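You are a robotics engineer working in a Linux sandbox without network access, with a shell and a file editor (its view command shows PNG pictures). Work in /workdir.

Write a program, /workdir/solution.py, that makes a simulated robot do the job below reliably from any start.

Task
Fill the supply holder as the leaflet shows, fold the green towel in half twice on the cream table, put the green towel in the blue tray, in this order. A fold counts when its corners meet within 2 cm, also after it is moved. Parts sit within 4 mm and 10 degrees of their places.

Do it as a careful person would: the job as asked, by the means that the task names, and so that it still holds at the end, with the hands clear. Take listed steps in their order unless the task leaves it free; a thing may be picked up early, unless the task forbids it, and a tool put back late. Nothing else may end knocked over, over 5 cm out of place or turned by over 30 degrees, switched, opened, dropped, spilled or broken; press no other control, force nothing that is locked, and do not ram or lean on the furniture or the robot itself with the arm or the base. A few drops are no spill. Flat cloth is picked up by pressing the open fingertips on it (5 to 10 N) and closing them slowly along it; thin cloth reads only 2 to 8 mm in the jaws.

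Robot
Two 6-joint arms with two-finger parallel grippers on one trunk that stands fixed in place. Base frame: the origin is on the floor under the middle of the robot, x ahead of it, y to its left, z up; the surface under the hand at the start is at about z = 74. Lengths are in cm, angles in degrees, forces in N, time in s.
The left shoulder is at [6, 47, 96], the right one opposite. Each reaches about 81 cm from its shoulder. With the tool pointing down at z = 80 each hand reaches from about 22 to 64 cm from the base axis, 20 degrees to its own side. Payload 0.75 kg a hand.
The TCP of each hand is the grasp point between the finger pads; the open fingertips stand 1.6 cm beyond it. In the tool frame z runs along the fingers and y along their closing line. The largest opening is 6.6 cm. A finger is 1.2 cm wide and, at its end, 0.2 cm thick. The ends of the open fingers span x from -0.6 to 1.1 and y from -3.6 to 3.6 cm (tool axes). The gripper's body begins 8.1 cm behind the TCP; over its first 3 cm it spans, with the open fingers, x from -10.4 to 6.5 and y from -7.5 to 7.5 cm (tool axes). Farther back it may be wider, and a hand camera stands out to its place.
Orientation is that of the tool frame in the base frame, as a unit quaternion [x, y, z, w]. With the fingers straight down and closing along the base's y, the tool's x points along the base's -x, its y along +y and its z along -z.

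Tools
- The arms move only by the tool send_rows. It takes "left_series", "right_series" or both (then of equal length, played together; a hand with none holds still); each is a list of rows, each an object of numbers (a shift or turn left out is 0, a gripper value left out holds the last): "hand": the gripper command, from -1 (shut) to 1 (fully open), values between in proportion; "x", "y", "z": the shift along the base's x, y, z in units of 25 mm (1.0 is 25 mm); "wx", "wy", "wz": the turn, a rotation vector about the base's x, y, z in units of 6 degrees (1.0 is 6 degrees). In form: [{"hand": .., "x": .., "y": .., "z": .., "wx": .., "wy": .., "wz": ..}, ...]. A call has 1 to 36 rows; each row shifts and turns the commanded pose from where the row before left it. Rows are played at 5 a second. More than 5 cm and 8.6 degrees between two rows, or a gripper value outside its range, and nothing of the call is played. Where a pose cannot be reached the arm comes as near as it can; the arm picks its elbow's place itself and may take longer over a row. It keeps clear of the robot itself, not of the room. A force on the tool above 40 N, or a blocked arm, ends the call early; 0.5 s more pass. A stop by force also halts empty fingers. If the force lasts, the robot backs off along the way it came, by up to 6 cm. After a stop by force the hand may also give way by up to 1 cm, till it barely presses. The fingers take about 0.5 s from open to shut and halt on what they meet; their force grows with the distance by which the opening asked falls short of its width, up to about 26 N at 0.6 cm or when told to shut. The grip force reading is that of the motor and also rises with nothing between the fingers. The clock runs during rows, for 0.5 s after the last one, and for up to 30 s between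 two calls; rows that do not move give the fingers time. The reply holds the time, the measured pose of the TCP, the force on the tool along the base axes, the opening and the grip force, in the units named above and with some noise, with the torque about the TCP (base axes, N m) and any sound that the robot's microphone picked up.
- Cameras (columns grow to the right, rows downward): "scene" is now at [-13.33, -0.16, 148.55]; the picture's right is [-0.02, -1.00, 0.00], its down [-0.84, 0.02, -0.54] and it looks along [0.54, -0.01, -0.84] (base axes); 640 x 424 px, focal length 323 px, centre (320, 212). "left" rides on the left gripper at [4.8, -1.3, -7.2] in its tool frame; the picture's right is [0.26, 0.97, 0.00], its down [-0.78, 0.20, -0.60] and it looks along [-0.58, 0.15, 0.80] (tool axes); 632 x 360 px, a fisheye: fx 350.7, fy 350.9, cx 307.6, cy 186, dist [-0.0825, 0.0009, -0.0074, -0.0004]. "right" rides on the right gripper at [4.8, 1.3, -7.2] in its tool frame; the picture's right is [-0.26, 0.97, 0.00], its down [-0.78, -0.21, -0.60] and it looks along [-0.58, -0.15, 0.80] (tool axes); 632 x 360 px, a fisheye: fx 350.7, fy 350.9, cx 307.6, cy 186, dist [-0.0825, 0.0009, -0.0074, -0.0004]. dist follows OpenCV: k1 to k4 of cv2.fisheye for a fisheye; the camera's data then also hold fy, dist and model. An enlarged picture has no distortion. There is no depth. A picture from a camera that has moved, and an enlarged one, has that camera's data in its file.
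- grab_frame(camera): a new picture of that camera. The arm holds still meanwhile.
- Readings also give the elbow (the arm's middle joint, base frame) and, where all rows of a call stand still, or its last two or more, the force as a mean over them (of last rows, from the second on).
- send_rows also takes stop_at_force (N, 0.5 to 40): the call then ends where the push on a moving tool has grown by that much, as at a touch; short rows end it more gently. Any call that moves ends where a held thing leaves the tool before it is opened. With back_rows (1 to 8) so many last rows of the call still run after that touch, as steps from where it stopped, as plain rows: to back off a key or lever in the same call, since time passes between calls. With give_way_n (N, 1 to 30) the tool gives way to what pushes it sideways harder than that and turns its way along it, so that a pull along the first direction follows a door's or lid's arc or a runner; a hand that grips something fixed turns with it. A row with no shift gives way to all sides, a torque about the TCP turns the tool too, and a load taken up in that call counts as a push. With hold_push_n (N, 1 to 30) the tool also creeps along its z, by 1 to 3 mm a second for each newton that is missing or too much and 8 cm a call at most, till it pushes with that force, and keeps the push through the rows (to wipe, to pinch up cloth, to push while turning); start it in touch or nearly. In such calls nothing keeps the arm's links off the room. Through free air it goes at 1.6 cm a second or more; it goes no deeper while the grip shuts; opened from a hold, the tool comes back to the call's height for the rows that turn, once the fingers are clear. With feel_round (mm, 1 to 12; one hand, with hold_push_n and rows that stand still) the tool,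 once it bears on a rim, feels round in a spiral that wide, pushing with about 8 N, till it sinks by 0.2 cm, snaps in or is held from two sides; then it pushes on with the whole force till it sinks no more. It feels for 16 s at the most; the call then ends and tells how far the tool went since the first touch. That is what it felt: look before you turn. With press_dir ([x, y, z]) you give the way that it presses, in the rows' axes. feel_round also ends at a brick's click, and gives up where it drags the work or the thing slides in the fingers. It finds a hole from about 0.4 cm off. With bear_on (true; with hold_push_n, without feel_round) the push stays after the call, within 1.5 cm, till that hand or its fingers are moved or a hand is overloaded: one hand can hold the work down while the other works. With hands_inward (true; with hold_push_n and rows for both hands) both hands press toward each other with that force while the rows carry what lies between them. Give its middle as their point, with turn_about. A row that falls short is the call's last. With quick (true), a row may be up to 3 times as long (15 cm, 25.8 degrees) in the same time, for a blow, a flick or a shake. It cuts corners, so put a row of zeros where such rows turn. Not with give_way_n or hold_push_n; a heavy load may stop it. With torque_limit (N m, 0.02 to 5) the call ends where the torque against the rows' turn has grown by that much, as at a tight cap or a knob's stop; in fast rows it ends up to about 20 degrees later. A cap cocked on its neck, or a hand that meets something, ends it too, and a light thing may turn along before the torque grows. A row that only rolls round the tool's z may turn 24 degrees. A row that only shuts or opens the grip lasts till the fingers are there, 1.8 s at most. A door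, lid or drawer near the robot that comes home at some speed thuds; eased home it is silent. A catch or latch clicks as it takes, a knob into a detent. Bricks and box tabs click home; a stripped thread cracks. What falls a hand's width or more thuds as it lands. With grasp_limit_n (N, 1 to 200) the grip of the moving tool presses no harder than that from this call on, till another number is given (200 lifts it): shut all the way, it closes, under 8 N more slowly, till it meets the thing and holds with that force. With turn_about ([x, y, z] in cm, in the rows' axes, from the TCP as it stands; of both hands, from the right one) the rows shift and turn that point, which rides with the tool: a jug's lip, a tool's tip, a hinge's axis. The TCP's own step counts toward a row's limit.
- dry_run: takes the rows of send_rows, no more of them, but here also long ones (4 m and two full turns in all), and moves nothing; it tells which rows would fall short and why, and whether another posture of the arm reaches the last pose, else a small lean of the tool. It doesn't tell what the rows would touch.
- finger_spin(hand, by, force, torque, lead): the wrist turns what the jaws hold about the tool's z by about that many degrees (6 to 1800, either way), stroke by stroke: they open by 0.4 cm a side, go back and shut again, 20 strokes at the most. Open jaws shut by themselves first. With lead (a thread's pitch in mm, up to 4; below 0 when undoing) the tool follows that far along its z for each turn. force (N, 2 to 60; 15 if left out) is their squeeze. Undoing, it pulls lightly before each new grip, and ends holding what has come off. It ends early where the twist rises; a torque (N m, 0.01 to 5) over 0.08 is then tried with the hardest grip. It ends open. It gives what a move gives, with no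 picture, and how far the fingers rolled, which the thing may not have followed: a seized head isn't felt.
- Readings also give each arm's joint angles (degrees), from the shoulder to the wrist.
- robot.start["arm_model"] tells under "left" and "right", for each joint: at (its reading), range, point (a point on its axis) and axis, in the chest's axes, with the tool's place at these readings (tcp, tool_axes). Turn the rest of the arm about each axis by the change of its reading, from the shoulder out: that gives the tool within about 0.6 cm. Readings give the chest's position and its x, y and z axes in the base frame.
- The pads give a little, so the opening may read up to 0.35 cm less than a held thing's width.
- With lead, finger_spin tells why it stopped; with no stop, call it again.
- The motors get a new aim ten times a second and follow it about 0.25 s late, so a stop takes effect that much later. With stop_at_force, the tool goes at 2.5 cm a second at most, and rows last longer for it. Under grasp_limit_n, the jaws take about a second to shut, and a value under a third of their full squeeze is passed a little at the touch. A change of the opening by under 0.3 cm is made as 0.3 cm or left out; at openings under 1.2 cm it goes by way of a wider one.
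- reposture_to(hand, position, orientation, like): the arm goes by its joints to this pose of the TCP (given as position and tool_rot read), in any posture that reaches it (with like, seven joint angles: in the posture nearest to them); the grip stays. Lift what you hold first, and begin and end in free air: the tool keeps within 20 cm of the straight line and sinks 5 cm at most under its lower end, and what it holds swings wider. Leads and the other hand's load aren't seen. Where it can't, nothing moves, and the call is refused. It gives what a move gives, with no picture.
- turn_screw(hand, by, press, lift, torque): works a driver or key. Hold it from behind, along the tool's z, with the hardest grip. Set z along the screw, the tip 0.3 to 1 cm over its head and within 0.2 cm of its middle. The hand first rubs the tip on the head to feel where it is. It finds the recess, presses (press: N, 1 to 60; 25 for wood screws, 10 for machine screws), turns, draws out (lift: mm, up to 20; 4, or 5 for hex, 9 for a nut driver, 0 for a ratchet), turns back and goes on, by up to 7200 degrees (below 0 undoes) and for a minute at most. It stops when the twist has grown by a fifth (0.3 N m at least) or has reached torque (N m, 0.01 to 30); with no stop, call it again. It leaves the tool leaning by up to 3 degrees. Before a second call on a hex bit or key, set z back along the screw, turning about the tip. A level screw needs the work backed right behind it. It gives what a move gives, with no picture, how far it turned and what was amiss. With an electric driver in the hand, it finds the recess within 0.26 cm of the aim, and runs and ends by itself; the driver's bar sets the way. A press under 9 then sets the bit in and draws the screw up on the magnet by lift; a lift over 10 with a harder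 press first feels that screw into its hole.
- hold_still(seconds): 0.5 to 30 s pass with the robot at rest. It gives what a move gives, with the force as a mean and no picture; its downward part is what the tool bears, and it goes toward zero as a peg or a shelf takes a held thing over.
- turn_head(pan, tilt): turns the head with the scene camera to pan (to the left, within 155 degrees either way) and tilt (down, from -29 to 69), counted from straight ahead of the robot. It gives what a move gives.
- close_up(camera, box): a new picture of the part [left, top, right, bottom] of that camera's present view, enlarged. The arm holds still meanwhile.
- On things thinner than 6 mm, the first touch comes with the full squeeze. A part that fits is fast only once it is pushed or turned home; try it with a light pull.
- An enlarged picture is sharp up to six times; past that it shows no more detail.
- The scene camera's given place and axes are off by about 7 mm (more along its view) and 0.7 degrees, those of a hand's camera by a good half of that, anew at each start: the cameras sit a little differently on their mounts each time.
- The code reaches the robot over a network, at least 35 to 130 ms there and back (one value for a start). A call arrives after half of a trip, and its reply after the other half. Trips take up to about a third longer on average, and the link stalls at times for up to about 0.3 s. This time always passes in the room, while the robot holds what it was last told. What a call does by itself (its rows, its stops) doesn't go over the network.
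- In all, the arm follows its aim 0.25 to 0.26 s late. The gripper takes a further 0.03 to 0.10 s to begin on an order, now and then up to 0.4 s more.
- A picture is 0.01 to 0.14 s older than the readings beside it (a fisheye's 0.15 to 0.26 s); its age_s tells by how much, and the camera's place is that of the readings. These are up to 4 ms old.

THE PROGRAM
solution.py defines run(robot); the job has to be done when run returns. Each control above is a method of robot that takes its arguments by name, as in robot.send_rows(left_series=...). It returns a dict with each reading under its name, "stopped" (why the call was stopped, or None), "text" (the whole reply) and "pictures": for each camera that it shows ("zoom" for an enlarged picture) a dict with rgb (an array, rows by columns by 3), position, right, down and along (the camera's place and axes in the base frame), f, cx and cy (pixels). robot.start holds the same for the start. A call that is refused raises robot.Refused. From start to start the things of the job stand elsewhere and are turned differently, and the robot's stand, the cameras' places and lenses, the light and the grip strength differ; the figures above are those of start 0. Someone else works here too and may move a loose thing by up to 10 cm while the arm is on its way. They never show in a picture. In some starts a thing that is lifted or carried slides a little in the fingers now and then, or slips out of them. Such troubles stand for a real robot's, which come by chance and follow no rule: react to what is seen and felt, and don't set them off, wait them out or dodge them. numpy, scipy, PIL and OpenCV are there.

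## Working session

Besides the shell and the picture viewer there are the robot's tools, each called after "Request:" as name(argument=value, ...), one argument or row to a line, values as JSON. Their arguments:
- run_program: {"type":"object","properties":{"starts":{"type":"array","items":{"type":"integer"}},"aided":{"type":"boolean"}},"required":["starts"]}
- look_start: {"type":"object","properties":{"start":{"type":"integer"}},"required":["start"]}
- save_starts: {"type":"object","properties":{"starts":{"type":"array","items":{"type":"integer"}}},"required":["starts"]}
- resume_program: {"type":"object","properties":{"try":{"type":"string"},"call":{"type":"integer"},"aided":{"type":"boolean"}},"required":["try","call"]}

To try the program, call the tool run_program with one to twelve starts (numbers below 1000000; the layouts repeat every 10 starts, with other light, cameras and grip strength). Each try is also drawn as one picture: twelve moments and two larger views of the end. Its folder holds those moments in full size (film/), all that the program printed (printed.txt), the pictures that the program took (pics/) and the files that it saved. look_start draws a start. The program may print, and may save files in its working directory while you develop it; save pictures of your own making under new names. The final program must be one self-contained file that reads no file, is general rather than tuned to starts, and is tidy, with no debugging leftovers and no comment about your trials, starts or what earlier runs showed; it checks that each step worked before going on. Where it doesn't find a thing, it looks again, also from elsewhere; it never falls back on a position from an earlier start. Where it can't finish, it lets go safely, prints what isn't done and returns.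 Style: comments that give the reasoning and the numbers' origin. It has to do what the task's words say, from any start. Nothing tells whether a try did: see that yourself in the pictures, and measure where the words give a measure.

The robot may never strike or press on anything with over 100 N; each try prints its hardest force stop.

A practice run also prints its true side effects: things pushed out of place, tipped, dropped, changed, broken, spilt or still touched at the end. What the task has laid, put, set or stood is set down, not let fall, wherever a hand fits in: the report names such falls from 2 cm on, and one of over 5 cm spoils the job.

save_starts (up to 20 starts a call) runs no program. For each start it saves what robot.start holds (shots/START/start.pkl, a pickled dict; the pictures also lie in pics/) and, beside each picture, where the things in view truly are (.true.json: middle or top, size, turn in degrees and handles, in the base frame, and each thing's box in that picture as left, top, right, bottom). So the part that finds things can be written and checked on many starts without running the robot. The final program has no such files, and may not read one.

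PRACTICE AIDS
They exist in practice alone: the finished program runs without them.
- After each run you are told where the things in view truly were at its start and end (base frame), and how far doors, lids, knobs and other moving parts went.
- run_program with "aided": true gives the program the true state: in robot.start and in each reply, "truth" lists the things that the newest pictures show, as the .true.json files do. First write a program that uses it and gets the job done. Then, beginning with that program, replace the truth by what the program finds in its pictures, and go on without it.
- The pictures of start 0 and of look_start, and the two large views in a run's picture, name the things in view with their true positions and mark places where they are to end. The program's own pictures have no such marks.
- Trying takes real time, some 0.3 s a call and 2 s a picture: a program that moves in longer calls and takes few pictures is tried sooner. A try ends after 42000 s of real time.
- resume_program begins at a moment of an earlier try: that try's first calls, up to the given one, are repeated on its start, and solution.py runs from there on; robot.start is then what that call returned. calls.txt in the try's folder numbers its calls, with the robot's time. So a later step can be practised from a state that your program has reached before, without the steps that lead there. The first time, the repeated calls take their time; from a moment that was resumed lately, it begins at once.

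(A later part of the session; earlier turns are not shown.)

```bash
cd /workdir && cat src/10_geometry.py src/15_things.py
```

```text
import copy
import itertools

import cv2
import numpy as np
from scipy.optimize import least_squares, linear_sum_assignment
from scipy.spatial.transform import Rotation

TABLE = 74.0                       # height of the table top (task text)
AHEAD, LEFT, UP = np.eye(3)
DOWN = np.diag([-1.0, 1.0, -1.0])  # fingers straight down, closing along y
TIP = 1.6                          # open fingertips beyond the TCP (task text)
FULL = 6.6                         # the largest opening (task text)


class Trouble(Exception):
    """A step did not work."""


class Setback(Trouble):
    """An attempt did not work, but may be made again."""


# ---------------------------------------------------------------- geometry

def rot(degrees):
    """Rotation matrix of a rotation vector in degrees."""
    return Rotation.from_rotvec(np.asarray(degrees, float), degrees=True).as_matrix()


def rotvec(matrix):
    return Rotation.from_matrix(matrix).as_rotvec(degrees=True)


def unit(v):
    v = np.asarray(v, float)
    return v / (np.linalg.norm(v, axis=-1, keepdims=True) + 1e-12)


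def norm(v):
    return np.linalg.norm(v, axis=-1)


def heading(v):
    return np.degrees(np.arctan2(v[1], v[0]))


def at(xy, z):
    """The point(s) xy at height z."""
    xy = np.asarray(xy, float)[..., :2]
    return np.concatenate([xy, np.full(xy.shape[:-1] + (1,), float(z))], axis=-1)


def sample(image, uv, outside=0):
    """Bilinear look-up of an image at an array of pixel places."""
    flat = np.nan_to_num(np.asarray(uv, np.float32).reshape(-1, 2), nan=-9).clip(-9, 30000)
    rows = np.pad(flat, ((0, -len(flat) % 1024), (0, 0))).reshape(-1, 1024, 2)  # remap limits its width
    out = cv2.remap(image, rows, None, cv2.INTER_LINEAR, borderValue=(outside,) * 3)
    return out.reshape((-1,) + image.shape[2:])[:len(flat)].reshape(np.shape(uv)[:-1] + image.shape[2:])


def blur(image, sigma):
    return cv2.GaussianBlur(image.astype(np.float32), (0, 0), sigma)


def disc(radius):
    size = 2 * int(round(radius)) + 1
    return cv2.getStructuringElement(cv2.MORPH_ELLIPSE, (size, size))


class View:
    """A picture with its camera (pinhole or fisheye)."""

    def __init__(self, picture):
        self.rgb = np.ascontiguousarray(picture["rgb"], np.uint8)
        self.pos = np.array(picture["position"], float)
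        u, _, vt = np.linalg.svd(np.column_stack([picture[k] for k in ("right", "down", "along")]))
        self.axes = u @ vt
        self.focal = np.array([picture["f"], picture.get("fy", picture["f"])], float)
        self.centre = np.array([picture["cx"], picture["cy"]], float)
        self.size = np.array(self.rgb.shape[1::-1])
        self.dist = np.array(picture["dist"], float) if picture.get("model") == "fisheye" else None
        self.maps = {}  # colour maps, made when first needed

    def _bend(self, angle):
        return angle * (1 + sum(k * angle ** (2 * i + 2) for i, k in enumerate(self.dist)))

    def project(self, points):
        c = (np.asarray(points, float) - self.pos) @ self.axes
        if self.dist is None:
            return self.centre + self.focal * c[..., :2] / np.maximum(c[..., 2:], 1e-3)
        r = norm(c[..., :2])[..., None] + 1e-9
        angle = np.minimum(np.arctan2(r, c[..., 2:]), 1.3)  # the lens model folds back beyond this
        return self.centre + self.focal * c[..., :2] * self._bend(angle) / r

    def rays(self, uv):
        m = (np.asarray(uv, float) - self.centre) / self.focal
        if self.dist is None:
            return unit(at(m, 1)) @ self.axes.T
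        r = norm(m)[..., None] + 1e-9
        angles = np.linspace(0, 1.3, 400)
        angle = np.interp(r, self._bend(angles), angles)
        return np.concatenate([m / r * np.sin(angle), np.cos(angle)], axis=-1) @ self.axes.T

    def on_plane(self, uv, z):
        """Where the pixels' rays meet the level plane at height z."""
        d = self.rays(uv)
        return self.pos + d * (z - self.pos[2]) / np.minimum(d[..., 2:], -1e-3)

    def inside(self, uv, margin=0):
        return np.all((uv >= margin) & (uv <= self.size - 1 - margin), axis=-1)

    def moved(self, change, pivot):
        """This view with its camera turned about pivot (change[:3], degrees) and shifted (change[3:])."""
        view, turn = copy.copy(self), rot(change[:3])
        view.axes = turn @ self.axes
        view.pos = pivot + turn @ (self.pos - pivot) + change[3:]
        return view


class Plan:
    """A square grid over a level rectangle, for looking at the table straight from above."""

    def __init__(self, low, high, cell, z):
        self.low, self.cell, self.z = np.array(low, float)[:2], cell, z
        self.shape = tuple(np.ceil((np.array(high)[:2] - self.low) / cell).astype(int))[::-1]
        self.points = self.place(np.dstack(np.meshgrid(np.arange(self.shape[1]), np.arange(self.shape[0]))))

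    def place(self, ij):
        return at(self.low + np.asarray(ij) * self.cell, self.z)

    def index(self, points):
        return (np.asarray(points)[..., :2] - self.low) / self.cell

    def draw(self, view, image):
        return sample(image, view.project(self.points))

# ---------------------------------------------------------------- shapes of the things

class Solid:
    """A rigid thing with a pose; subclasses give its shape in its own axes."""

    def __init__(self, pos, axes=np.eye(3)):
        self.pos, self.axes = np.array(pos, float), axes

    def local(self, points):
        return (points - self.pos) @ self.axes

    def world(self, points):
        return self.pos + np.asarray(points, float) @ self.axes.T

    def posed(self, pos, axes):
        thing = copy.copy(self)
        thing.pos, thing.axes = np.array(pos, float), axes
        return thing

    def moved(self, change, pivot):
        turn = rot(change[:3])
        return self.posed(pivot + turn @ (self.pos - pivot) + change[3:], turn @ self.axes)

    def in_hand(self, tcp, axes):
        """The thing in the axes of a tool at this pose."""
        return self.posed(axes.T @ (self.pos - tcp), axes.T @ self.axes)

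    def levelled(self):
        """The thing flat on the table, with the same heading."""
        return self.posed(at(self.pos, TABLE), rot([0, 0, heading(self.axes[:, 0])]))

    def distance(self, points):
        """Signed distance of points from the surface (a lower bound off the corners)."""
        return self.gap(self.local(points))


class TableTop(Solid):
    def gap(self, points):
        return points[..., 2]


def box_gap(points, low, high):
    return np.maximum(np.subtract(low, points), points - high).max(-1)


def line(a, b, step=0.3):
    """Points along an edge, ends left out, each with the edge's direction."""
    a, b = np.array(a, float), np.array(b, float)
    count = max(int(norm(b - a) / step), 1)
    points = a + (np.arange(count)[:, None] + 0.5) / count * (b - a)
    return np.hstack([points, np.tile(unit(b - a), (count, 1))])


def ring(centre, radius, step=0.25):
    a = np.linspace(0, 2 * np.pi, max(int(2 * np.pi * radius / step), 8), endpoint=False)
    out, along = np.c_[np.cos(a), np.sin(a), 0 * a], np.c_[-np.sin(a), np.cos(a), 0 * a]
    return np.hstack([np.array(centre) + radius * out, along])


def flanks(foot, lower, upper, eye):
    """The two outlines, seen from eye, of an upright cone between the rings lower and upper (height, radius)."""
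    (z0, r0), (z1, r1) = lower, upper
    towards = eye - at(foot, 0)
    slope = (r1 - r0) / (z1 - z0)
    cosine = (r0 + slope * (towards[2] - z0)) / max(norm(towards[:2]), 1e-6)
    if abs(cosine) >= 1:
        return []
    ways = [rot([0, 0, s * np.degrees(np.arccos(cosine))]) @ unit(at(towards, 0)) for s in (-1, 1)]
    return [line(at(foot, z0) + r0 * way, at(foot, z1) + r1 * way, 0.2) for way in ways]


class Part(Solid):
    """A round part, its origin in the middle of its foot. Its profile runs from the foot's rim up and then
    in over the top, as (height, radius, colour of the band that ends there)."""

    def __init__(self, name, colour, profile):
        super().__init__(np.zeros(3))
        self.name, self.colour, self.profile = name, colour, profile
        self.height, self.radius = max(p[0] for p in profile), max(p[1] for p in profile)
        self.top_radius = max(p[1] for p in profile if p[0] == self.height)
        self.bands = [(a[:2], b[:2], b[2]) for a, b in zip(profile, profile[1:])]
        self.waist = min(self.height / 2, 2.9)   # the middle of its round body
        self.is_spool = name.endswith("spool")

    @property
    def middle(self):
        return self.world([0, 0, self.waist])

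    def rims(self):
        """Points round each of its rims, as it is now placed."""
        return self.world(np.vstack([ring([0, 0, z], r, 1.0)[:, :3] for z, r, _ in self.profile if r > 0]))

    def gap(self, points):
        side = [p for a, b, _ in self.bands if b[0] > a[0] for p in (a, b)]
        z = points[..., 2]
        radius = np.interp(z, [p[0] for p in side], [p[1] for p in side])
        return np.maximum(norm(points[..., :2]) - radius, np.maximum(-z, z - self.height))

    def edges(self, eye):
        found = [ring([0, 0, z], r) for z, r, _ in self.profile if r > 0]
        return np.vstack(found + [e for a, b, _ in self.bands if b[0] > a[0] for e in flanks([0, 0], a, b, eye)])

    def patches(self):
        """Sample points of the surface with their normals, areas and colours."""
        out = []
        for (z0, r0), (z1, r1), colour in self.bands:
            length = np.hypot(z1 - z0, r1 - r0)
            rings = int(np.ceil(length / 0.9)) if colour else 0
            for t in (np.arange(rings) + 0.5) / max(rings, 1):
                z, r = z0 + t * (z1 - z0), r0 + t * (r1 - r0)
                for way in ring([0, 0, 0], 1, 0.6)[:, :3]:
                    normal = (way * (z1 - z0) - UP * (r1 - r0)) / length
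                    out.append((way * r + UP * z, normal, r * length / rings, colour))
        return [np.array(column) for column in zip(*out)]


def spool(colour):
    return Part(f"{colour} spool", colour, [(0, 2.2, None), (3.0, 2.2, colour), (3.0, 1.11, colour),
                                            (3.0, 0.69, "white"), (3.0, 0, None)])


# The supplies in the order of the leaflet's steps; sizes as measured in close pictures.
PARTS = [spool("red"), spool("black"), spool("green"),
         Part("glue bottle", "orange", [(0, 1.45, None), (1.5, 1.5, None), (3.94, 1.5, "orange"), (4.58, 1.5, None),
                                        (5.37, 0.8, "white"), (6.06, 0.8, "orange"), (7.8, 0.19, "orange"),
                                        (7.8, 0, None)]),
         Part("grease pot", "yellow", [(0, 2.07, None), (2.36, 2.14, "black"), (3.3, 2.15, "yellow"), (3.3, 0, "yellow")]),
         Part("fuse jar", "blue", [(0, 1.71, None), (3.22, 1.78, None), (4.2, 1.8, "blue"), (4.2, 0, "blue")])]


class Holder(Solid):
    """The supply holder, its origin at the middle of its front foot edge and x towards its back: a plate
    with a raised rail of three pockets in front and three pegs behind (measured in close pictures)."""

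    WIDTH, DEPTH, FLOOR = 20.93, 12.0, 0.8
    RAIL_DEPTH, RAIL_TOP = 5.8, 1.95
    POCKETS = [(2.92, 7.25, 1.62), (2.92, 0, 1.88), (2.92, -7.25, 2.23)]   # x, y, radius; left to right
    PEGS = [(9.25, 7.25, 0.5), (9.25, 0, 0.5), (9.25, -7.25, 0.5)]
    PEG_TOP, PEG_TAPER = 4.21, 0.6

    def gap(self, points):
        half, z = self.WIDTH / 2, points[..., 2]
        plate = box_gap(points, [0, -half, 0], [self.DEPTH, half, self.FLOOR])
        rail = box_gap(points, [0, -half, 0], [self.RAIL_DEPTH, half, self.RAIL_TOP])
        for x, y, r in self.POCKETS:
            rail = np.maximum(rail, r - norm(points[..., :2] - [x, y]))
        pegs = [np.maximum(norm(points[..., :2] - [x, y]) - r, z - self.PEG_TOP) for x, y, r in self.PEGS]
        return np.min([plate, rail] + pegs, axis=0)

    def edges(self, eye):
        half, back, rail, floor, top = self.WIDTH / 2, self.DEPTH, self.RAIL_DEPTH, self.FLOOR, self.RAIL_TOP
        found = [line([x, -half, z], [x, half, z]) for x, z in ((0, 0), (0, top), (rail, top), (back, floor))]
        for y in (-half, half):
            found += [line([x0, y, z], [x1, y, z]) for x0, x1, z in ((0, rail, top), (rail, back, floor), (0, back, 0))]
        for x, y, r in self.POCKETS:
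            found += [ring([x, y, top], r), ring([x, y, floor], r)]
        for x, y, r in self.PEGS:
            found += flanks([x, y], (floor, r), (self.PEG_TOP - self.PEG_TAPER, r), eye) + [ring([x, y, floor], r)]
        return np.vstack(found)


class Tray(Solid):
    """The blue tray, its origin in the middle of its foot and x along its length."""

    HALF, HEIGHT, WALL, FLOOR = np.array([13.0, 10.0]), 3.5, 0.3, 0.4

    def gap(self, points):
        hollow = box_gap(points, at(self.WALL - self.HALF, self.FLOOR), at(self.HALF - self.WALL, 99))
        return np.maximum(box_gap(points, at(-self.HALF, 0), at(self.HALF, self.HEIGHT)), -hollow)

    def edges(self, eye):
        corners = self.HALF * [[1, 1], [1, -1], [-1, -1], [-1, 1], [1, 1]]
        return np.vstack([line(at(a, z), at(b, z), 0.5) for a, b in zip(corners, corners[1:]) for z in (0, self.HEIGHT)])


# ---------------------------------------------------------------- seeing

# Hue (degrees), saturation and brightness (table = 1) of each colour, once the picture is balanced on the table.
COLOURS = {"red": ((-25, 10), (0.42, 2), (0.2, 9)), "orange": ((15, 34), (0.6, 2), (0.3, 9)),
           "yellow": ((38, 58), (0.56, 2), (0.4, 9)), "green": ((100, 170), (0.3, 2), (0.12, 9)),
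           "blue": ((198, 238), (0.33, 2), (0.15, 9)), "wood": ((17, 38), (0.4, 0.7), (0.25, 1.0)),
           "black": ((-99, 999), (-1, 0.5), (-1, 0.42)), "white": ((-99, 999), (-1, 0.19), (0.6, 9)),
           "cream": ((28, 62), (0.15, 0.37), (0.55, 1.5))}
CREAM, PAPER = np.array([1.0, 0.93, 0.75]), np.array([1.1, 1.05, 0.96])   # table and leaflet in the same light


def table_colour(view):
    """Exposure and colour cast differ between pictures; the bare table is the commonest bright, pale, yellowish tint."""
    uv = np.dstack(np.meshgrid(np.arange(0, view.size[0], 4), np.arange(0, view.size[1], 4)))
    rgb = blur(view.rgb, 1.5)[::4, ::4] + 1
    hue, saturation, value = cv2.cvtColor(rgb, cv2.COLOR_RGB2HSV).transpose(2, 0, 1)
    pale = (hue > 25) & (hue < 100) & (saturation > 0.09) & (saturation < 0.46) & (value > 40)
    rgb = rgb[pale & (view.rays(uv)[..., 2] < -0.6)]   # flatter rays meet the leaflet or the wall
    if len(rgb) < 60:
        return 160 * CREAM
    tints = np.log(rgb[:, ::2] / rgb[:, 1:2])
    alike = norm(tints[::len(tints) // 200 + 1, None] - tints) < 0.07
    rgb = rgb[alike[np.argmax(alike @ rgb[:, 1] ** 2)]]
    return np.median(rgb[rgb[:, 1] >= np.percentile(rgb[:, 1], 30)], axis=0)


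def colour_map(view, name):
    """For each pixel, from 0 to 1, how well it has that colour."""
    if name not in view.maps:
        if "hsv" not in view.maps:
            balanced = blur(view.rgb, 0.7) * (CREAM / view.maps.get("table", table_colour(view)))
            view.maps["hsv"] = cv2.cvtColor(balanced.astype(np.float32), cv2.COLOR_RGB2HSV)
            view.maps["hsv"][..., 0] = (view.maps["hsv"][..., 0] + 60) % 360 - 60
        low, high = np.array(COLOURS[name], np.float32).T
        hsv = view.maps["hsv"]
        view.maps[name] = np.clip(0.5 + np.minimum(hsv - low, high - hsv) / np.float32([6, 0.1, 0.15]), 0, 1).prod(2)
    return view.maps[name]


def part_scores(view, part, feet, mask=None):
    """How well the picture shows the part, turned as it is now, with its foot at each of the places feet.

    1 is a full match of its colours with none of its main colour round about; mask marks hidden pixels.
    """
    points, normals, areas, colours = part.patches()
    points, normals = feet[:, None] + points @ part.axes.T, normals @ part.axes.T
    weights = areas * np.clip((unit(view.pos - points) * normals).sum(2) - 0.15, 0, None)
    uv = view.project(points)
    whole = weights.sum(1)
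    weights = weights * view.inside(uv) * (1 if mask is None else 1 - sample(mask, uv))
    match = np.zeros(weights.shape)
    for colour in set(colours):
        match[:, colours == colour] = sample(colour_map(view, colour), uv[:, colours == colour])
    score = np.ones(len(feet))
    for colour in set(colours):  # each colour has to be there, however small its area; a hidden one tells nothing
        own = colours == colour
        score *= ((weights * match)[:, own].sum(1) + 0.007 * whole) / (weights[:, own].sum(1) + 0.01 * whole)
    halo = ring([0, 0, part.height], part.top_radius + 0.6, 0.8)[:, :3] @ part.axes.T
    outward, halo = unit(halo - halo.mean(0)), feet[:, None] + halo
    uv = view.project(halo)
    beyond = ((unit(view.pos - halo) * outward).sum(2) < 0) * view.inside(uv) * (1 if mask is None else 1 - sample(mask, uv))
    spill = (sample(colour_map(view, part.colour), uv) * beyond).sum(1) / (beyond.sum(1) + 0.5)
    return score ** (1 / len(set(colours))) * (1 - spill) * (weights.sum(1) > 0.5 * whole)


def best_foot(view, part, feet, mask=None):
    """The best of these places for the part, refined between them, and its score."""
    scores = part_scores(view, part, feet, mask)
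    fine = feet[np.argsort(scores)[-6:], None] + at(list(itertools.product(np.arange(-0.3, 0.31, 0.15), repeat=2)), 0)
    scores = part_scores(view, part, fine.reshape(-1, 3), mask)
    return fine.reshape(-1, 3)[scores.argmax()], scores.max()


def edge_offsets(image, uv, normals, reach):
    """How far along its normal the nearest clear step of colour lies from each pixel; NaN where there is none."""
    steps = np.arange(-reach - 1, reach + 1.01, 0.5)
    across = uv[:, None] + steps[:, None] * normals[:, None]
    along = normals[:, None, ::-1] * [1, -1]
    profile = np.mean([sample(image, across + k * along) for k in (-1.5, 0, 1.5)], axis=0)
    slope, steps = norm(profile[:, 2:] - profile[:, :-2]), steps[1:-1]
    best, rows = np.argmax((slope * np.exp(-0.5 * (steps / reach) ** 2))[:, 1:-1], 1) + 1, np.arange(len(uv))
    a, b, c = (slope[rows, best + k] for k in (-1, 0, 1))
    offsets = steps[best] + 0.25 * np.clip((a - c) / (a - 2 * b + c - 1e-9), -1, 1)
    return np.where((b > 3.5) & (b >= a) & (b >= c), offsets, np.nan)


def seen_edges(view, thing, others=(), mask=None):
    """The thing's edge points that nothing hides in this picture: places, pixels, and the edges' normals there."""
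    edges = thing.edges(thing.local(view.pos))
    points, tangents = thing.world(edges[:, :3]), edges[:, 3:] @ thing.axes.T
    uv = view.project(points)
    sight = points[:, None] + unit(view.pos - points)[:, None] * np.geomspace(0.12, 11, 22)[:, None]
    clear = view.inside(uv, 5) & (thing.distance(sight).min(1) > -0.02)
    for other in others:
        clear &= other.distance(sight).min(1) > 0.15
    if mask is not None:
        clear &= sample(mask, uv) == 0
    along = unit(view.project(points + 0.01 * tangents) - uv)
    return points[clear], uv[clear], along[clear, ::-1] * [1, -1]


def align(view, thing, spread, reaches, pivot=None, start=None, others=(), mask=None):
    """Turn (about pivot) and shift a thing till its edges lie on the picture's.

    spread is how far each of the six may be expected to be off, reaches are the search widths in pixels.
    Returns the change and the share of the visible edge points that found an edge within 1.2 pixels.
    """
    pivot = thing.pos if pivot is None else pivot
    change, share = np.zeros(6) if start is None else np.array(start, float), 0.0
    image, prior = blur(view.rgb, 0.7), np.diag(1 / np.maximum(spread, 1e-3) ** 2)
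    for reach in reaches:
        points, uv, normals = seen_edges(view, thing.moved(change, pivot), others, mask)
        if len(points) < 20:
            return change, 0.0
        offsets = edge_offsets(image, uv, normals, reach)
        found = np.isfinite(offsets)
        arms = points - pivot - change[3:]
        moves = [np.cross(np.radians(e), arms) for e in np.eye(3)] + list(np.eye(3))
        slopes = np.column_stack([((view.project(points + 0.01 * m) - uv) * normals).sum(1) * 100 for m in moves])[found]
        step, offsets = np.zeros(6), offsets[found]
        for _ in range(6):  # Cauchy weights; neighbouring points err alike, so each counts for a tenth
            weights = 0.1 / ((0.2 * reach) ** 2 + (offsets - slopes @ step) ** 2)
            step = np.linalg.solve((slopes.T * weights) @ slopes + prior, (slopes.T * weights) @ offsets - prior @ change)
        change = change + step
        share = np.sum(np.abs(offsets - slopes @ step) < 1.2) / len(points)
    return change, share


def rough_shift(view, thing, span, others=(), mask=None):
    """The level shift, up to span cm, that lays most of the thing's edges on steps in the picture."""
    points, _, normals = seen_edges(view, thing, others, mask)
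    shifts = at(list(itertools.product(np.arange(-span, span + 0.01, 0.2), repeat=2)), 0)
    uv, image = view.project(points + shifts[:, None]), blur(view.rgb, 1.5)
    steps = np.minimum(norm(sample(image, uv + 2 * normals) - sample(image, uv - 2 * normals)), 25)
    steps = np.where(view.inside(uv, 4) & (True if mask is None else sample(mask, uv) == 0), steps, 8)
    return np.r_[0, 0, 0, shifts[steps.sum(1).argmax()]]


def blobs(mask, close=0, least=1):
    """Outer contours of a mask's patches, the largest first."""
    mask = cv2.morphologyEx(mask.astype(np.uint8), cv2.MORPH_CLOSE, disc(close))
    contours = cv2.findContours(mask, cv2.RETR_EXTERNAL, cv2.CHAIN_APPROX_NONE)[0]
    return sorted((c[:, 0] for c in contours if cv2.contourArea(c) >= least), key=lambda c: -cv2.contourArea(c))


def filled(contour, shape):
    return cv2.fillPoly(np.zeros(shape[:2], np.uint8), [np.round(contour).astype(np.int32)], 1)
```

```bash
cd /workdir && cat dev/t_fall.py && cat dev/exp56.py && cat dev/devlib.py && cat src/90_main.py
```

```text
import json,sys,os,time,numpy as np,cv2
from PIL import Image
os.makedirs('/tmp/mock',exist_ok=True); src=open('/workdir/solution.py').read(); os.chdir('/tmp/mock')
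G={'__name__':'sol'}; exec(compile(src,'solution.py','exec'),G); globals().update({k:v for k,v in G.items() if not k.startswith('__')}); G['log']=print
def load(p):
    d=json.load(open(f'/workdir/runs/{p}.json')); d['rgb']=np.array(Image.open(f'/workdir/runs/{p}.png').convert('RGB')); return View(d)
if __name__=='__main__':
  for p,k in (('091_start423/pics/147_zoom',1),('091_start421/pics/104_zoom',0),('091_start423/pics/135_left',1),('091_start421/pics/091_left',0),('091_start421/pics/094_left',0),('091_start423/pics/147_zoom',3),('091_start423/pics/147_zoom',4),('091_start423/pics/147_zoom',5),('091_start423/pics/147_zoom',2)):
    v=load(p); t=time.time(); pl=area(np.array([49,36,0]),28,TABLE+2.3,1.0); pl=pl[pl[:,0]<66]
    f=locate_fallen(v,PARTS[k],pl,depth=0.2); print(p,k,time.time()-t); keep(v,[f] if f else [])
_run=run
def run(robot):
    m=next((t['centre'] for t in robot.start.get('truth',[]) if t['name']=='green towel'),[0,0,0]); k=next((i for i,c in enumerate(([50.4,0.6],[46.2,-1.3])) if norm(np.array(m[:2])-c)<0.25),9)
    log('VAR',{'k':k})
    if k>=2: cloth_only(); return _run(robot)
    # fill with injected faults
    done=set(); _lower,_ins,_surv,_pick=Filler.lower,Filler.insert,Filler.survey,Filler.pick
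    def once(tag):
        if tag in done: return False
        done.add(tag); log('INJECT',tag); return True
    def lower(s,held):
        drop={0:{'red spool':(0.9,0.0),'fuse jar':(0.7,0)},1:{'black spool':(0,0),'grease pot':(0,0.8),'glue bottle':(0.5,0)}}[k].get(held.name)
        if drop and once('drop '+held.name):
            miss=s.in_room(held).pos-s.seat(held)
            tcp,R=s.arm.pose(); s.arm.go((tcp-miss+[*drop,s.rim(held)+0.5],R),speed=4)
            s.arm.grip(s.arm.width+0.7); s.arm.go((s.arm.pose()[0]+UP*(held.height-0.5),R),speed=8); s.arm.grip(0); log('  now',tfoot(s.rig,held)); s.check_grip(held)
        _lower(s,held)
    def insert(s,held,axes):
        if held.name==('green spool','red spool')[k] and once('putback'):
            s.travel(s.seat(held)+UP*(s.rim(held)+1.7)-axes@held.pos,axes,held); return s.sight(held),False
        if held.name==('grease pot','fuse jar')[k] and once('slid'):
            held=held.moved(np.r_[0,(0,14)[k],0,0,0,-(1.0,0.5)[k]],PAD)
        return _ins(s,held,axes)
    def survey_(s):
        _surv(s)
        if once('hide'): s.parts.pop(('black spool','glue bottle')[k])
    Filler.lower,Filler.insert,Filler.survey=lower,insert,survey_
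    def stop(s): raise Trouble('fill only')
    Folder.first_fold=stop
    _run(robot)

# ---- dev helpers
import pickle as _pickle
LOG=open('log.txt','w')
np.set_printoptions(precision=2,suppress=True,linewidth=200)
import time as _time
_T0=_time.time()
def log(*a): print(f'[{_time.time()-_T0:.0f}]',*a,file=LOG,flush=True)
def truth(rig,name):
    for t in rig.state.get('truth',[]):
        if t['name']==name: return t
def st(arm):
    p,R=arm.pose()
    return f"{arm.side} t={arm.rig.state['t']} p={p} w={rotvec(R@DOWN.T)} F={arm.reading('force')} width={arm.width} gf={arm.reading('gripper_force')}"
def fold_err(rig):
    t=truth(rig,'green towel');c=np.array(t['own_corners']);return f"L {c[3]-c[0]} R {c[2]-c[1]} open {t['lies_open']} top {t['top_z']}"
def tipof(a):
    p,R=a.pose(); return p+TIP*R[:,2]
_K=[0]
def keep(view,things,others=(),mask=None):
    im=view.rgb.copy()
    if mask is not None: im[mask>0]=im[mask>0]//2+np.uint8([40,0,0])
    for t in things:
        for a in seen_edges(view,t,others,mask)[1]: cv2.circle(im,(int(a[0]*16),int(a[1]*16)),11,(0,255,255),-1,cv2.LINE_AA,4)
    _K[0]+=1; cv2.imwrite(f'k{_K[0]:03d}.jpg',im[:,:,::-1])
def tpart(rig,name):
    t=next((t for t in rig.state.get('truth',[]) if all(w in t['name'] for w in name.split())),None)
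    return t and (t['centre'],t['tilt'])
def tfoot(rig,part):
    t=next((t for t in rig.state.get('truth',[]) if all(w in t['name'] for w in part.name.split())),None)
    return t and (np.array(t['centre'])-[0,0,part.height/2+74.8],t['tilt'])

def cs(rig,shot=None):
    if shot is not None: rig.zoom(shot+block([-17,-22,0],[17,22,5]))
    t=truth(rig,'green towel')
    if not t: return 'no truth'
    c=np.array(t['own_corners']);return f"{(c[0]).round(1).tolist()}+{(c[1:]-c[0]).round(1).tolist()} max {norm(c[:,None]-c[None]).max():.1f} top {t['top_z']}"
def keept(t):
    im=t.plan.draw(t.view,t.view.rgb)[90:-90,90:-90].copy()
    for a in t.plan.index(t.outline[::3])-90: im[int(np.clip(a[1],0,im.shape[0]-1)),int(np.clip(a[0],0,im.shape[1]-1))]=(255,0,0)
    _K[0]+=1; cv2.imwrite(f'k{_K[0]:03d}.jpg',np.rot90(im.transpose(1,0,2),2)[:,:,::-1])

def snap(rig,name,p,r=12):
    v=rig.zoom(p+block([-r,-r,0],[r,r,3])); _K[0]+=1; cv2.imwrite(f'k{_K[0]:03d}.jpg',v.rgb[:,:,::-1]); log('SNAP',name,_K[0],cs(rig),round(rig.right.width,2),tipof(rig.right))
def savecal(rig,**k):
    _pickle.dump(dict(k,arms=[{n:getattr(a,n,None) for n in ('sightings','weights','mount','model')} for a in (rig.left,rig.right)],err=rig.scene_error,frame={n:(v if n!='rgb' else None) for n,v in rig.frame.__dict__.items()}),open('cal.pkl','wb'))
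def loadcal(robot):
    import base64
    c=_pickle.loads(base64.b64decode(CAL)); st0=dict(robot.start); st0['arm_model']={s:d['model'] for s,d in zip(('left','right'),c['arms'])}
    class R: start=st0
    rig=Rig(R); rig.robot=robot
    for a,d in zip((rig.left,rig.right),c['arms']): a.__dict__.update(d)
    rig.scene_error=c['err']; rig.frame=View.__new__(View); rig.frame.__dict__.update(c['frame'])
    return rig,c
def corners(rig):
    t=truth(rig,'green towel'); return np.array(t['own_corners']) if t else np.zeros((4,3))
SKIP_FILL=False
def shot(arm,name):
    v=arm.view(arm.rig.call("grab_frame",camera=arm.side)["pictures"][arm.side]); _K[0]+=1
    im=v.rgb[:,:,::-1].copy(); cv2.putText(im,f'{name} {arm.width:.2f}',(200,20),0,.6,(255,0,255),2); cv2.imwrite(f'k{_K[0]:03d}.jpg',im); log('SHOT',name,_K[0],arm.width,tipof(arm),cs(arm.rig))
def saveview(a,name):
    v=a.view(a.rig.call('grab_frame',camera=a.side)['pictures'][a.side]); _pickle.dump({k:x for k,x in v.__dict__.items() if k!='maps'},open(f'{name}_{a.side}.pkl','wb'))
def draw(robot,**k):
    rng=np.random.default_rng(int(abs(robot.start['left_position'][0]*1e4+robot.start['pictures']['scene']['rgb'].sum())))
    return {n:v[rng.integers(len(v))] for n,v in k.items()}
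def pat(rig,spots,z=1.0):
    arm=rig.right; pack=look_for(rig,find_towel,'towel'); c=pack.corners
    for a,b in spots:
        p=c[1]+a*AHEAD+b*unit(c[0]-c[1]); R=tool(90)
        arm.go(tips(p,9,R),tips(p,4,R),speed=17,opening=0.3); arm.go(tips(p,z,R),speed=5); log('  pat',tipof(arm),arm.reading('force')); arm.go(tips(p,7,R),speed=12)
    rig.park(); snap(rig,'PATTED',pack.middle)
def after(*a): pass
def cloth_only():
    global SKIP_FILL; SKIP_FILL=True
    def cal(s):
        first_sighting(s.arm,look_for(s.rig,find_towel,'towel')); s.rig.park()
    Filler.calibrate=cal
def rel(rig):
    t=truth(rig,'blue tray'); c=corners(rig)
    return (c[0]-t['centre'])[:2] if t else None

REC=[]
def record(arm,name,**k):
    v=arm.view(arm.rig.call("grab_frame",camera=arm.side)["pictures"][arm.side])
    REC.append(dict(k,name=name,P=dict(P),width=arm.width,corners=corners(arm.rig),view={n:x for n,x in v.__dict__.items() if n!='maps'}))
    _pickle.dump(REC,open('rec.pkl','wb')); log('REC',name,len(REC)-1,arm.width,cs(arm.rig))
def before(self): pass

SCN=[]
def scene(rig,name,v):
    SCN.append(dict(name=name,corners=corners(rig),tip=tipof(rig.right),view={n:x for n,x in v.__dict__.items() if n!='maps'})); _pickle.dump(SCN,open('scn.pkl','wb'))

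def trayat(rig):
    t=truth(rig,'blue tray'); return np.array(t['centre'][:2]) if t else np.zeros(2)
def trel(rig): return corners(rig)[0][:2]-trayat(rig)
P={}
def tpose(rig,part):
    t=next((t for t in rig.state.get('truth',[]) if all(w in t['name'] for w in part.name.split())),None)
    return t and {k:t[k] for k in t if k not in('name','size','box','handles')}

# ---------------------------------------------------------------- the job

def survey(rig):
    """Clear the view, correct the scene camera, and find what stays put: holder, leaflet and table edge."""
    rig.park()
    rig.aim_head(*HEAD_VIEWS[0])
    overview = rig.zoom(OVERVIEW)
    holder, tray = look_for(rig, find_holder, "the holder", overview), look_for(rig, find_tray, "the tray", overview)
    holder = level_scene(rig, holder, tray, overview.pos)[0]
    overview = overview.moved(rig.scene_error, SCENE_PIVOT)
    seats, leaflet = look_for(rig, find_leaflet, "the leaflet", overview)
    table_edge = look_for(rig, find_table_edge, "the table's edge", overview)
    return Filler(rig, holder, leaflet, seats), Folder(rig, table_edge, tray)


def run(robot):
    rig = Rig(robot)
    to_do = ["fill the holder", "fold the towel once", "fold it again", "put it in the tray"]
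    try:
        filler, folder = survey(rig)
        persist(rig, filler.calibrate)
        if not SKIP_FILL: #DEV
            filler.fill()
        to_do.pop(0)
        persist(rig, folder.first_fold)
        to_do.pop(0)
        folder.smooth_crease()
        persist(rig, folder.second_fold)
        to_do.pop(0)
        persist(rig, folder.transfer)
        folder.check_stowed()
        print("All done.")
    except (Trouble, robot.Refused) as trouble:
        log('TROUBLE',trouble) #DEV
        rig.withdraw()
        print(f"Stopped: {trouble}. Not done: {'; '.join(to_do)}.")
```

```bash
cd /workdir && cat src/20_robot.py src/30_calib.py
```

```text
# ---------------------------------------------------------------- arms

def finger_rings(opening):
    """Cross-sections of both fingers from tip to root, in tool axes, four corners each (measured in side views)."""
    sections = [(1.7, -0.5, 0.75, 0.0, 0.25), (0.85, -0.75, 0.95, 0.0, 0.5), (0.0, -1.0, 1.1, 0.0, 0.8),
                (-1.0, -1.35, 1.3, 0.05, 1.2), (-2.0, -1.7, 1.5, 0.1, 1.6), (-3.0, -2.15, 1.8, 0.15, 2.0),
                (-4.0, -2.6, 2.1, 0.2, 2.3), (-5.5, -3.1, 2.8, 0.3, 2.7)]   # z, x from, x to, inner and outer face
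    return np.array([[[[x, side * (opening / 2 + y), z] for x in (x0, x1) for y in (inner, outer)]
                      for z, x0, x1, inner, outer in sections] for side in (-1, 1)])


def hand_points(opening):
    """Points on the outside of the hand, in tool axes: fingers, their rail, and the cameras on both sides."""
    rings = finger_rings(opening)
    boxes = [([-2, -7.6, -9.8], [2, 7.6, -7.3]), ([2, -2.3, -9.4], [6.4, 2.3, -7.0]), ([-12, -2.3, -13.8], [-7, 2.3, -9.4])]
    solid = [np.stack(np.meshgrid(*(np.linspace(a, b, int((b - a) / 1.5) + 2) for a, b in zip(*box))), -1) for box in boxes]
    return np.vstack([p.reshape(-1, 3) for p in [rings, (rings[:, :, 1] + rings[:, :, 3]) / 2] + solid])


def tool(yaw=0.0, lean=0.0):
    """Tool axes: fingers down, the hand leaning back towards the robot by lean, all turned about the vertical by yaw."""
    return rot([0, 0, yaw]) @ rot([0, -lean, 0]) @ DOWN


def tips(xy, height, axes):
    """The pose that has the middle of the fingertips this high over the table."""
    return at(xy, TABLE + height) - TIP * axes[:, 2], axes


class Arm:
    """One arm: its kinematics and what has been learned of the error of its readings.

    'True' poses are in the frame of the scene camera, in which everything is located.
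    """

    JOINTS = [0, 1, 3, 4, 5, 6]    # the third of the seven listed joints is locked
    REACH = 59.3                   # shoulder to wrist: 60.6 when stretched, less a margin
    WRIST = 20.0                   # wrist to TCP (arm model)
    # Degrees that each joint's command has to go back before friction lets the joint follow. Measured by
    # reversing them, and taken a little low so as not to overshoot; the shoulder's holds at 50 cm of reach.
    PLAY = np.array([0.35, 1.3, 0.9, 0.2, 0.1, 0.0])

    def __init__(self, rig, side):
        self.rig, self.side = rig, side
        self.sign = 1 if side == "left" else -1
        self.model = rig.state["arm_model"][side]
        self.chest = np.array(rig.state["chest position"], float)
        self.shoulder = self.chest + self.model["point"][1]
        self.ready = [32, self.sign * 38, 98], DOWN   # on the robot's side of the things, and over them
        self.sightings = []        # (read TCP, Jacobian, error as turn and shift)
        self.mount = None          # true less given place of the hand camera, tool axes
        self.lead = np.zeros(6)    # where each joint's command stands in its play, from -1 to 1

    def reading(self, name):
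        return self.rig.state[f"{self.side}_{name}"]

    @property
    def width(self):
        return self.reading("grip_width")

    def read_pose(self):
        return np.array(self.reading("position"), float), Rotation.from_quat(self.reading("tool_rot")).as_matrix()

    def _kinematics(self, angles):
        """TCP, tool axes, and the Jacobian (turn, shift) per degree of each joint."""
        m, turn, shift, axes, points = self.model, np.eye(3), self.chest, [], []
        for j in self.JOINTS:
            axis, point = np.array(m["axis"][j]), np.array(m["point"][j])
            axes.append(turn @ axis)
            points.append(turn @ point + shift)
            step = rot(axis * (angles[j] - m["at"][j]))
            shift, turn = shift + turn @ (point - step @ point), turn @ step
        tcp, axes = turn @ m["tcp"] + shift, np.array(axes)
        jacobian = np.hstack([axes, np.radians(np.cross(axes, tcp - np.array(points)))]).T
        return tcp, turn @ np.array(m["tool_axes"]).T, jacobian

    def _jacobian_at(self, pos, axes):
        angles = np.array(self.reading("joint angles"), float)
        for _ in range(25):
            tcp, tool, jacobian = self._kinematics(angles)
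            miss = np.r_[rotvec(axes @ tool.T), pos - tcp]
            if norm(miss) < 0.3:
                break
            step = np.linalg.solve(jacobian.T @ jacobian + 1e-3 * np.eye(6), jacobian.T @ miss)
            angles[self.JOINTS] += step / max(1, np.abs(step).max() / 20)
        return jacobian

    @staticmethod
    def _covariance(a, b):
        """Prior of the error at two poses: offsets of the joints (the wrist's are the large ones),
        the scene camera's own error, and a part that changes over a hand's length or two."""
        joints = np.diag(np.square([1.0, 1.0, 1.0, 4.0, 2.0, 3.0]))
        common = np.diag(np.square([0.5] * 3 + [1.0] * 3))
        local = np.diag(np.square([0.5] * 3 + [0.35] * 3)) * np.exp(-0.5 * (norm(a[0] - b[0]) / 15) ** 2)
        return a[1] @ joints @ b[1].T + common + local

    def learn(self, pos, axes):
        """Note that the tool is truly at this pose now."""
        read_pos, read_axes = self.read_pose()
        error = np.r_[rotvec(axes @ read_axes.T), pos - read_pos]
        self.sightings = [s for s in self.sightings if norm(s[0] - read_pos) > 2.5]
        self.sightings.append((read_pos, self._jacobian_at(read_pos, read_axes), error))
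        play = np.diag(np.square(([0.35] * 3 + [0.15] * 3) * len(self.sightings)))
        gram = np.block([[self._covariance(a, b) for b in self.sightings] for a in self.sightings])
        self.weights = np.linalg.solve(gram + play, np.concatenate([s[2] for s in self.sightings]))

    def error(self, pos, axes):
        """Expected error (turn, shift) of the readings at a pose: a Gaussian process over the sightings."""
        if not self.sightings:
            return np.zeros(6)
        here = (pos, self._jacobian_at(pos, axes))
        return np.hstack([self._covariance(here, s) for s in self.sightings]) @ self.weights

    def pose(self):
        """Best estimate of the true pose."""
        pos, axes = self.read_pose()
        error = self.error(pos, axes)
        return pos + error[3:], rot(error[:3]) @ axes

    def fingertips(self):
        """Best estimate of the point between the fingertips."""
        pos, axes = self.pose()
        return pos + TIP * axes[:, 2]

    def to_reading(self, pos, axes):
        """What the arm will read when it is truly at this pose."""
        error = np.zeros(6)
        for _ in range(2):
            error = self.error(pos - error[3:], rot(-error[:3]) @ axes)
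        return pos - error[3:], rot(-error[:3]) @ axes

    def reaches(self, pos, axes):
        pos, axes = self.to_reading(np.asarray(pos, float), axes)
        return norm(pos - self.WRIST * axes[:, 2] - self.shoulder) < self.REACH

    def lean_for(self, xy, height, axes):
        """How far the hand has to lean back towards the robot for its fingertips to reach this place."""
        return next((lean for lean in range(0, 30, 2) if self.reaches(*tips(xy, height, rot([0, -lean, 0]) @ axes))), 30)

    def reachable(self, xy, height, axes):
        """The fingertips' pose, with as much of that lean as the reach asks."""
        return tips(xy, height, rot([0, -self.lean_for(xy, height, axes), 0]) @ axes)

    def look(self):
        """A hand picture, its camera placed by the best estimate; view.tcp and view.tool are the pose with it."""
        self.rig.call("hold_still", seconds=0.5)  # the picture is up to 0.26 s old: let the arm settle
        return self.view(self.rig.call("grab_frame", camera=self.side)["pictures"][self.side])

    def view(self, picture):
        view, (read_pos, read_axes) = View(picture), self.read_pose()
        if self.mount is not None:
            view.pos = view.pos + read_axes @ self.mount
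        view = view.moved(self.error(read_pos, read_axes), read_pos)
        view.tcp, view.tool = self.pose()
        return view

    def correct(self, change):
        """Learn from a picture whose camera had to be moved by change (about the TCP) to fit."""
        pos, axes = self.pose()
        self.learn(pos + change[3:], rot(change[:3]) @ axes)

    def go(self, *poses, **options):
        return self.rig.move({self: poses}, **options)

    def can_go(self, *poses):
        """Whether the robot itself expects to get through these poses."""
        reply = self.rig.robot.dry_run(**{f"{self.side}_series": [row(leg) for leg in self.legs(poses)]})
        return not reply.get(f"{self.side} hand would fall short")

    def legs(self, poses):
        """The (turn, shift) from each of these true poses to the next, beginning where the tool is."""
        read = [self.read_pose()] + [self.to_reading(np.asarray(p, float), r) for p, r in poses]
        return [np.r_[rotvec(b[1] @ a[1].T), b[0] - a[0]] for a, b in zip(read, read[1:])]

    def rows(self, steps):
        """Rows for these steps (turn, shift), with the play added for each joint that reverses."""
        angles, rows = np.array(self.reading("joint angles"), float), []
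        for step in steps:
            tcp, _, jacobian = self._kinematics(angles)
            turns = np.linalg.solve(jacobian.T @ jacobian + 1e-5 * np.eye(6), jacobian.T @ step).clip(-20, 20)
            angles[self.JOINTS] += turns
            cross = np.clip(self.lead + np.clip(turns / 0.08, -1, 1), -1, 1) - self.lead
            self.lead += cross
            play = self.PLAY * [1, norm((tcp - self.shoulder)[:2]) / 50, 1, 1, 1, 1]
            rows.append(row(step + jacobian @ (cross * play / 2)))
        return rows

    def nudge(self, point, shift, down=0.0):
        """Shift a point of the tool (tool axes) sideways by a few millimetres while the tool sinks by down.

        The shift is left to the wrist, whose play is the smallest: half a centimetre tilts the tool by under
        two degrees, and shoulder and elbow need not reverse. A small roll to and fro keeps the wrist from sticking.
        """
        axes = self.pose()[1]
        wrist = self._kinematics(np.array(self.reading("joint angles"), float))[2][:, 3:5]
        moves = wrist[3:] + np.radians(np.cross(wrist[:3].T, axes @ point)).T
        step = wrist @ np.linalg.lstsq(moves[:2], shift[:2], rcond=0.1)[0].clip(-3, 3) - np.r_[0, 0, 0, UP * down]
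        roll = np.r_[2 * self.read_pose()[1][:, 2], 0, 0, 0]
        return self.send(self.rows([step / 2 + roll, step / 2 - roll]))["stopped"]

    def send(self, rows, **options):
        return self.rig.call("send_rows", **{f"{self.side}_series": rows}, **options)

    def grip(self, width, rows=3, **options):
        return self.send([{"hand": hand_value(width)}] + [{}] * (rows - 1), **options)


def hand_value(width):
    """Gripper command for an opening in cm."""
    return float(np.clip(2 * width / FULL - 1, -1, 1))


def row(step):
    """A row of send_rows from a turn in degrees and a shift in cm."""
    return dict(zip(("wx", "wy", "wz", "x", "y", "z"), (np.asarray(step, float) / np.repeat([6, 2.5], 3)).tolist()))


SCENE_PIVOT = np.array([50.0, 0.0, TABLE])


class Rig:
    """The robot with its latest readings."""

    def __init__(self, robot):
        self.robot, self.state = robot, dict(robot.start)
        self.left, self.right = Arm(self, "left"), Arm(self, "right")
        self.frame = None                 # the scene camera's whole view, for aiming its enlargements
        self.scene_error = np.zeros(6)    # its true less its given place: turn about SCENE_PIVOT, shift

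    def call(self, name, **arguments):
        reply = getattr(self.robot, name)(**arguments)
        self.state.update(reply)
        return reply

    def move(self, paths, speed=15.0, opening=None, **options):
        """Lead one or both tools through lists of true poses, at speed cm/s. Returns why it stopped, or None."""
        steps = {arm: [] for arm in paths}
        for legs in zip(*(arm.legs(poses) for arm, poses in paths.items())):
            # Five rows a second; 3.4 cm and 6 degrees a row leave room for the play under the rows' limit.
            count = int(np.ceil(max(max(norm(leg[3:]) * 5 / min(speed, 17), norm(leg[:3]) / 6, 2) for leg in legs)))
            for arm, leg in zip(paths, legs):
                steps[arm] += [leg / count] * count
        series = {arm: arm.rows(steps[arm]) for arm in paths}
        for rows in series.values():
            if opening is not None:
                rows[0]["hand"] = hand_value(opening)
        total = len(next(iter(series.values())))
        for first in range(0, total, 36):
            part = {f"{arm.side}_series": rows[first:first + 36] for arm, rows in series.items()}
            stopped = self.call("send_rows", **part, **options)["stopped"]
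            if stopped:
                return stopped
        return None

    def park(self):
        """Both hands up and to the sides, where they hide nothing from the scene camera."""
        self.move({arm: [([25, arm.sign * 50, 108], DOWN)] for arm in (self.left, self.right)}, speed=20)

    def withdraw(self):
        """Let go of anything in the fingers, go straight up out of the way of things, and park."""
        arms = (self.left, self.right)
        for arm in arms:
            arm.grip(arm.width + 1.5)   # no wider, as other things may stand close by
        self.move({arm: [(at(pos, max(pos[2], TABLE + 14)), axes)] for arm in arms for pos, axes in [arm.pose()]}, 12)
        self.park()

    def aim_head(self, pan, tilt):
        self.call("turn_head", pan=pan, tilt=tilt)
        self.call("hold_still", seconds=0.5)
        self.frame = View(self.call("grab_frame", camera="scene")["pictures"]["scene"])

    def zoom(self, points, margin=4):
        """An enlarged scene picture that shows these points."""
        frame = self.frame.moved(self.scene_error, SCENE_PIVOT)
        uv = frame.project(np.asarray(points, float).reshape(-1, 3))
        low = np.clip(uv.min(0) - margin, 0, frame.size - 20)
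        high = np.clip(uv.max(0) + margin, low + 19, frame.size - 1)
        reply = self.call("close_up", camera="scene", box=[int(v) for v in np.r_[low, high]])
        return View(reply["pictures"]["zoom"]).moved(self.scene_error, SCENE_PIVOT)


def persist(rig, step, *arguments, tries=3, regroup=None):
    """Do a step, starting it afresh with empty, parked hands (and after regroup) at each setback."""
    for _ in range(tries):
        try:
            return step(*arguments)
        except Setback as setback:
            reason = str(setback)
            print(f"Setback: {reason}.")
            log('SETBACK',reason) #DEV
            rig.withdraw()
            if regroup:
                regroup()
    raise Trouble(reason)

# ---------------------------------------------------------------- where the hands truly are

def greenness(rgb):
    """How far green exceeds both other colours: about 0.16 on the towel's checks, 0 on table and tray."""
    c = blur(rgb, 0.7)
    return np.clip((c[..., 1] - np.maximum(c[..., 0], c[..., 2])) / (c.sum(2) + 30), 0, 1)


def finger_mask(arm, view, margin=9):
    """The pixels of a hand picture that the fingers or the lens's dark corners may hide."""
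    mask = np.zeros(view.rgb.shape[:2], np.uint8)
    for rings in finger_rings(arm.width):
        uv = view.project(view.tcp + rings @ view.tool.T)
        for near, far in zip(uv, uv[1:]):
            cv2.fillConvexPoly(mask, cv2.convexHull(np.vstack([near, far]).astype(np.int32)), 1)
    pixels = np.dstack(np.meshgrid(np.arange(view.size[0]), np.arange(view.size[1])))
    return cv2.dilate(mask | (norm(pixels - view.centre) > 312), disc(margin))


def find_mount(arm, views):
    """The hand camera's true less given place, from where the open fingertips show; None if they don't.

    The views have different backgrounds, so only the black fingers are dark in all of them.
    """
    view = views[-1]
    tips = view.tcp + np.array([[0.6, s * (arm.width / 2 + 0.06), TIP] for s in (-1, 1)]) @ view.tool.T
    value, seen = np.max([blur(v.rgb, 1.0).max(2) for v in views], axis=0), []
    for tip, side in zip(tips, (-1, 1)):
        expected = view.project(tip)
        u, v = view.project(tip + view.tool @ [0.0, side * 0.9, -2.6]).astype(int)  # well inside that finger
        dark = (value < 1.4 * np.percentile(value[v - 15:v + 16, u - 15:u + 16], 40) + 20).astype(np.uint8)
        labels = cv2.connectedComponents(dark & cv2.dilate(cv2.morphologyEx(dark, cv2.MORPH_OPEN, disc(4)), disc(4)))[1]
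        finger = np.bincount(labels[v - 15:v + 16, u - 15:u + 16].ravel(), minlength=2)[1:].argmax() + 1
        pixels = np.argwhere(labels == finger)[:, ::-1]
        pixels = pixels[norm(pixels - expected) < 55]
        if len(pixels) < 100:
            return None
        outward = unit(view.project(tip + view.tool @ [0.1, -side * 0.04, 0]) - expected)
        seen.append(pixels[np.argsort(pixels @ outward)[-3:]].mean(0))
    fit = least_squares(lambda d: (view.project(tips - view.tool @ d) - seen).ravel(), np.zeros(3))
    return fit.x if np.abs(fit.fun).max() < 3 and norm(fit.x) < 1.8 else None


def match_towel(view, mask, plan, pattern, span):
    """Move a hand camera till its picture of the flat towel matches pattern (greenness on plan).

    All turns up to span degrees are tried, since the checks repeat. Returns (correlation, change).
    """
    uv = np.dstack(np.meshgrid(np.arange(6, view.size[0] - 6, 4), np.arange(4, view.size[1] - 4, 4))).reshape(-1, 2)
    uv = uv[(mask[uv[:, 1], uv[:, 0]] == 0) & (view.rays(uv)[:, 2] < -0.55)]
    rays, green, tcp = view.rays(uv), greenness(view.rgb), view.tcp

    def standard(values):
        return (values - values.mean(-1, keepdims=True)) / (values.std(-1, keepdims=True) + 1e-6)

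    def hits(change, every):
        turn = rot(change[:3])
        origin, d = tcp + turn @ (view.pos - tcp) + change[3:], rays[::every] @ turn.T
        return plan.index(origin + d * (plan.z - origin[2]) / d[:, 2:])

    def refine(change, reference, seen, every):
        def misfit(x):
            return standard(sample(reference, hits(x, every))) - seen

        def slopes(x):  # wide differences: the look-up resolves 1/32 pixel only
            return np.column_stack([(misfit(x + e) - misfit(x - e)) / (2 * e.max())
                                    for e in np.diag([0.1] * 3 + [0.03] * 3)])
        fit = least_squares(misfit, change, slopes, loss="soft_l1", f_scale=0.5, max_nfev=25, x_scale=[3] * 3 + [1] * 3)
        return 1 - np.mean(fit.fun ** 2) / 2, fit.x

    coarse, seen = blur(pattern, 0.35 / plan.cell), standard(sample(blur(green, 4), uv[::5]))
    shifts = np.array(list(itertools.product(np.arange(-2, 2.1), repeat=2)))
    candidates = []
    for turn in itertools.product(np.arange(-span, span + 0.1, 2), repeat=3):
        scores = standard(sample(coarse, hits(np.r_[turn, 0, 0, 0], 5) + shifts[:, None] / plan.cell)) @ seen
        candidates.append((scores.max(), np.r_[turn, shifts[scores.argmax()], 0]))
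    candidates.sort(key=lambda c: -c[0])
    _, best = max((refine(c, coarse, seen, 5) for _, c in candidates[:8]), key=lambda c: c[0])
    return refine(best, blur(pattern, 0.1 / plan.cell), standard(sample(blur(green, 1), uv)), 1)


def sight_towel(arm, towel):
    """Learn the arm's error here from a hand picture of the flat towel. False if the towel doesn't match."""
    view = arm.look()
    check_unmoved(arm.rig, towel.view, towel.outline, "green", "towel")
    score, change = match_towel(view, finger_mask(arm, view), towel.plan, towel.pattern, 3 if arm.sightings else 9)
    if score > 0.8:
        arm.correct(change)
    log('sight',arm.side,round(score,2),change) #DEV
    return score > 0.8


def first_sighting(arm, towel):
    """Find the hand camera's mount and then the arm's error, over the middle of the flat towel."""
    views = []
    for ahead, aside in ((-7, 2), (-10, 5), (-10, 12), (-5, 8), (-12, 0)):
        arm.go(arm.reachable(towel.middle + [ahead, arm.sign * aside, 0], 14, DOWN), speed=17, opening=FULL)
        if arm.mount is None:
            views.append(arm.look())
            arm.mount = find_mount(arm, views) if len(views) > 1 else None
            log('mount',arm.side,len(views),arm.mount) #DEV
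        if arm.mount is not None and sight_towel(arm, towel):
            return
    if not sight_towel(arm, towel):
        raise Setback(f"the {arm.side} hand's camera does not recognise the towel")


def sight_thing(arm, view, thing, span, others=()):
    """Learn the arm's error here, up to about span cm, from a fixed thing's edges in a hand picture."""
    mask = finger_mask(arm, view)
    start = rough_shift(view, thing, span, others, mask)
    spread = np.array([1.5, 1.5, 1.5, 0.5, 0.5, 0.4]) * span
    change, share = align(view, thing, spread, (12, 8, 5, 3, 2, 2), view.tcp, start, others, mask)
    log(' thing',type(thing).__name__,change,round(share,2),len(seen_edges(view,thing,others,mask)[0])) #DEV
    keep(view,[thing.moved(change,view.tcp)]+list(others[-1:]),others[:-1],mask) #DEV
    if share > 0.4:
        arm.correct(-change)
    return share > 0.4


def check_unmoved(rig, before, points, colour, name):
    """Someone else may have moved the thing round these points since the scene picture before was taken.
    Its colour then shows where there was none; a hand that is now in the way only hides some of it."""
    plan = Plan(points.min(0) - 2.5, points.max(0) + 2.5, 0.2, TABLE)
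    now = rig.zoom(block(plan.points[0, 0], plan.points[-1, -1]))
    was = cv2.dilate(plan.draw(before, colour_map(before, colour)), disc(2)) > 0.1
    new = (plan.draw(now, colour_map(now, colour)) > 0.7) & ~was & before.inside(before.project(plan.points))
    log('  new',name,round(new.sum()*plan.cell**2,1)) #DEV
    if new.sum() * plan.cell ** 2 > 8:
        raise Setback(f"the {name} has been moved")
```

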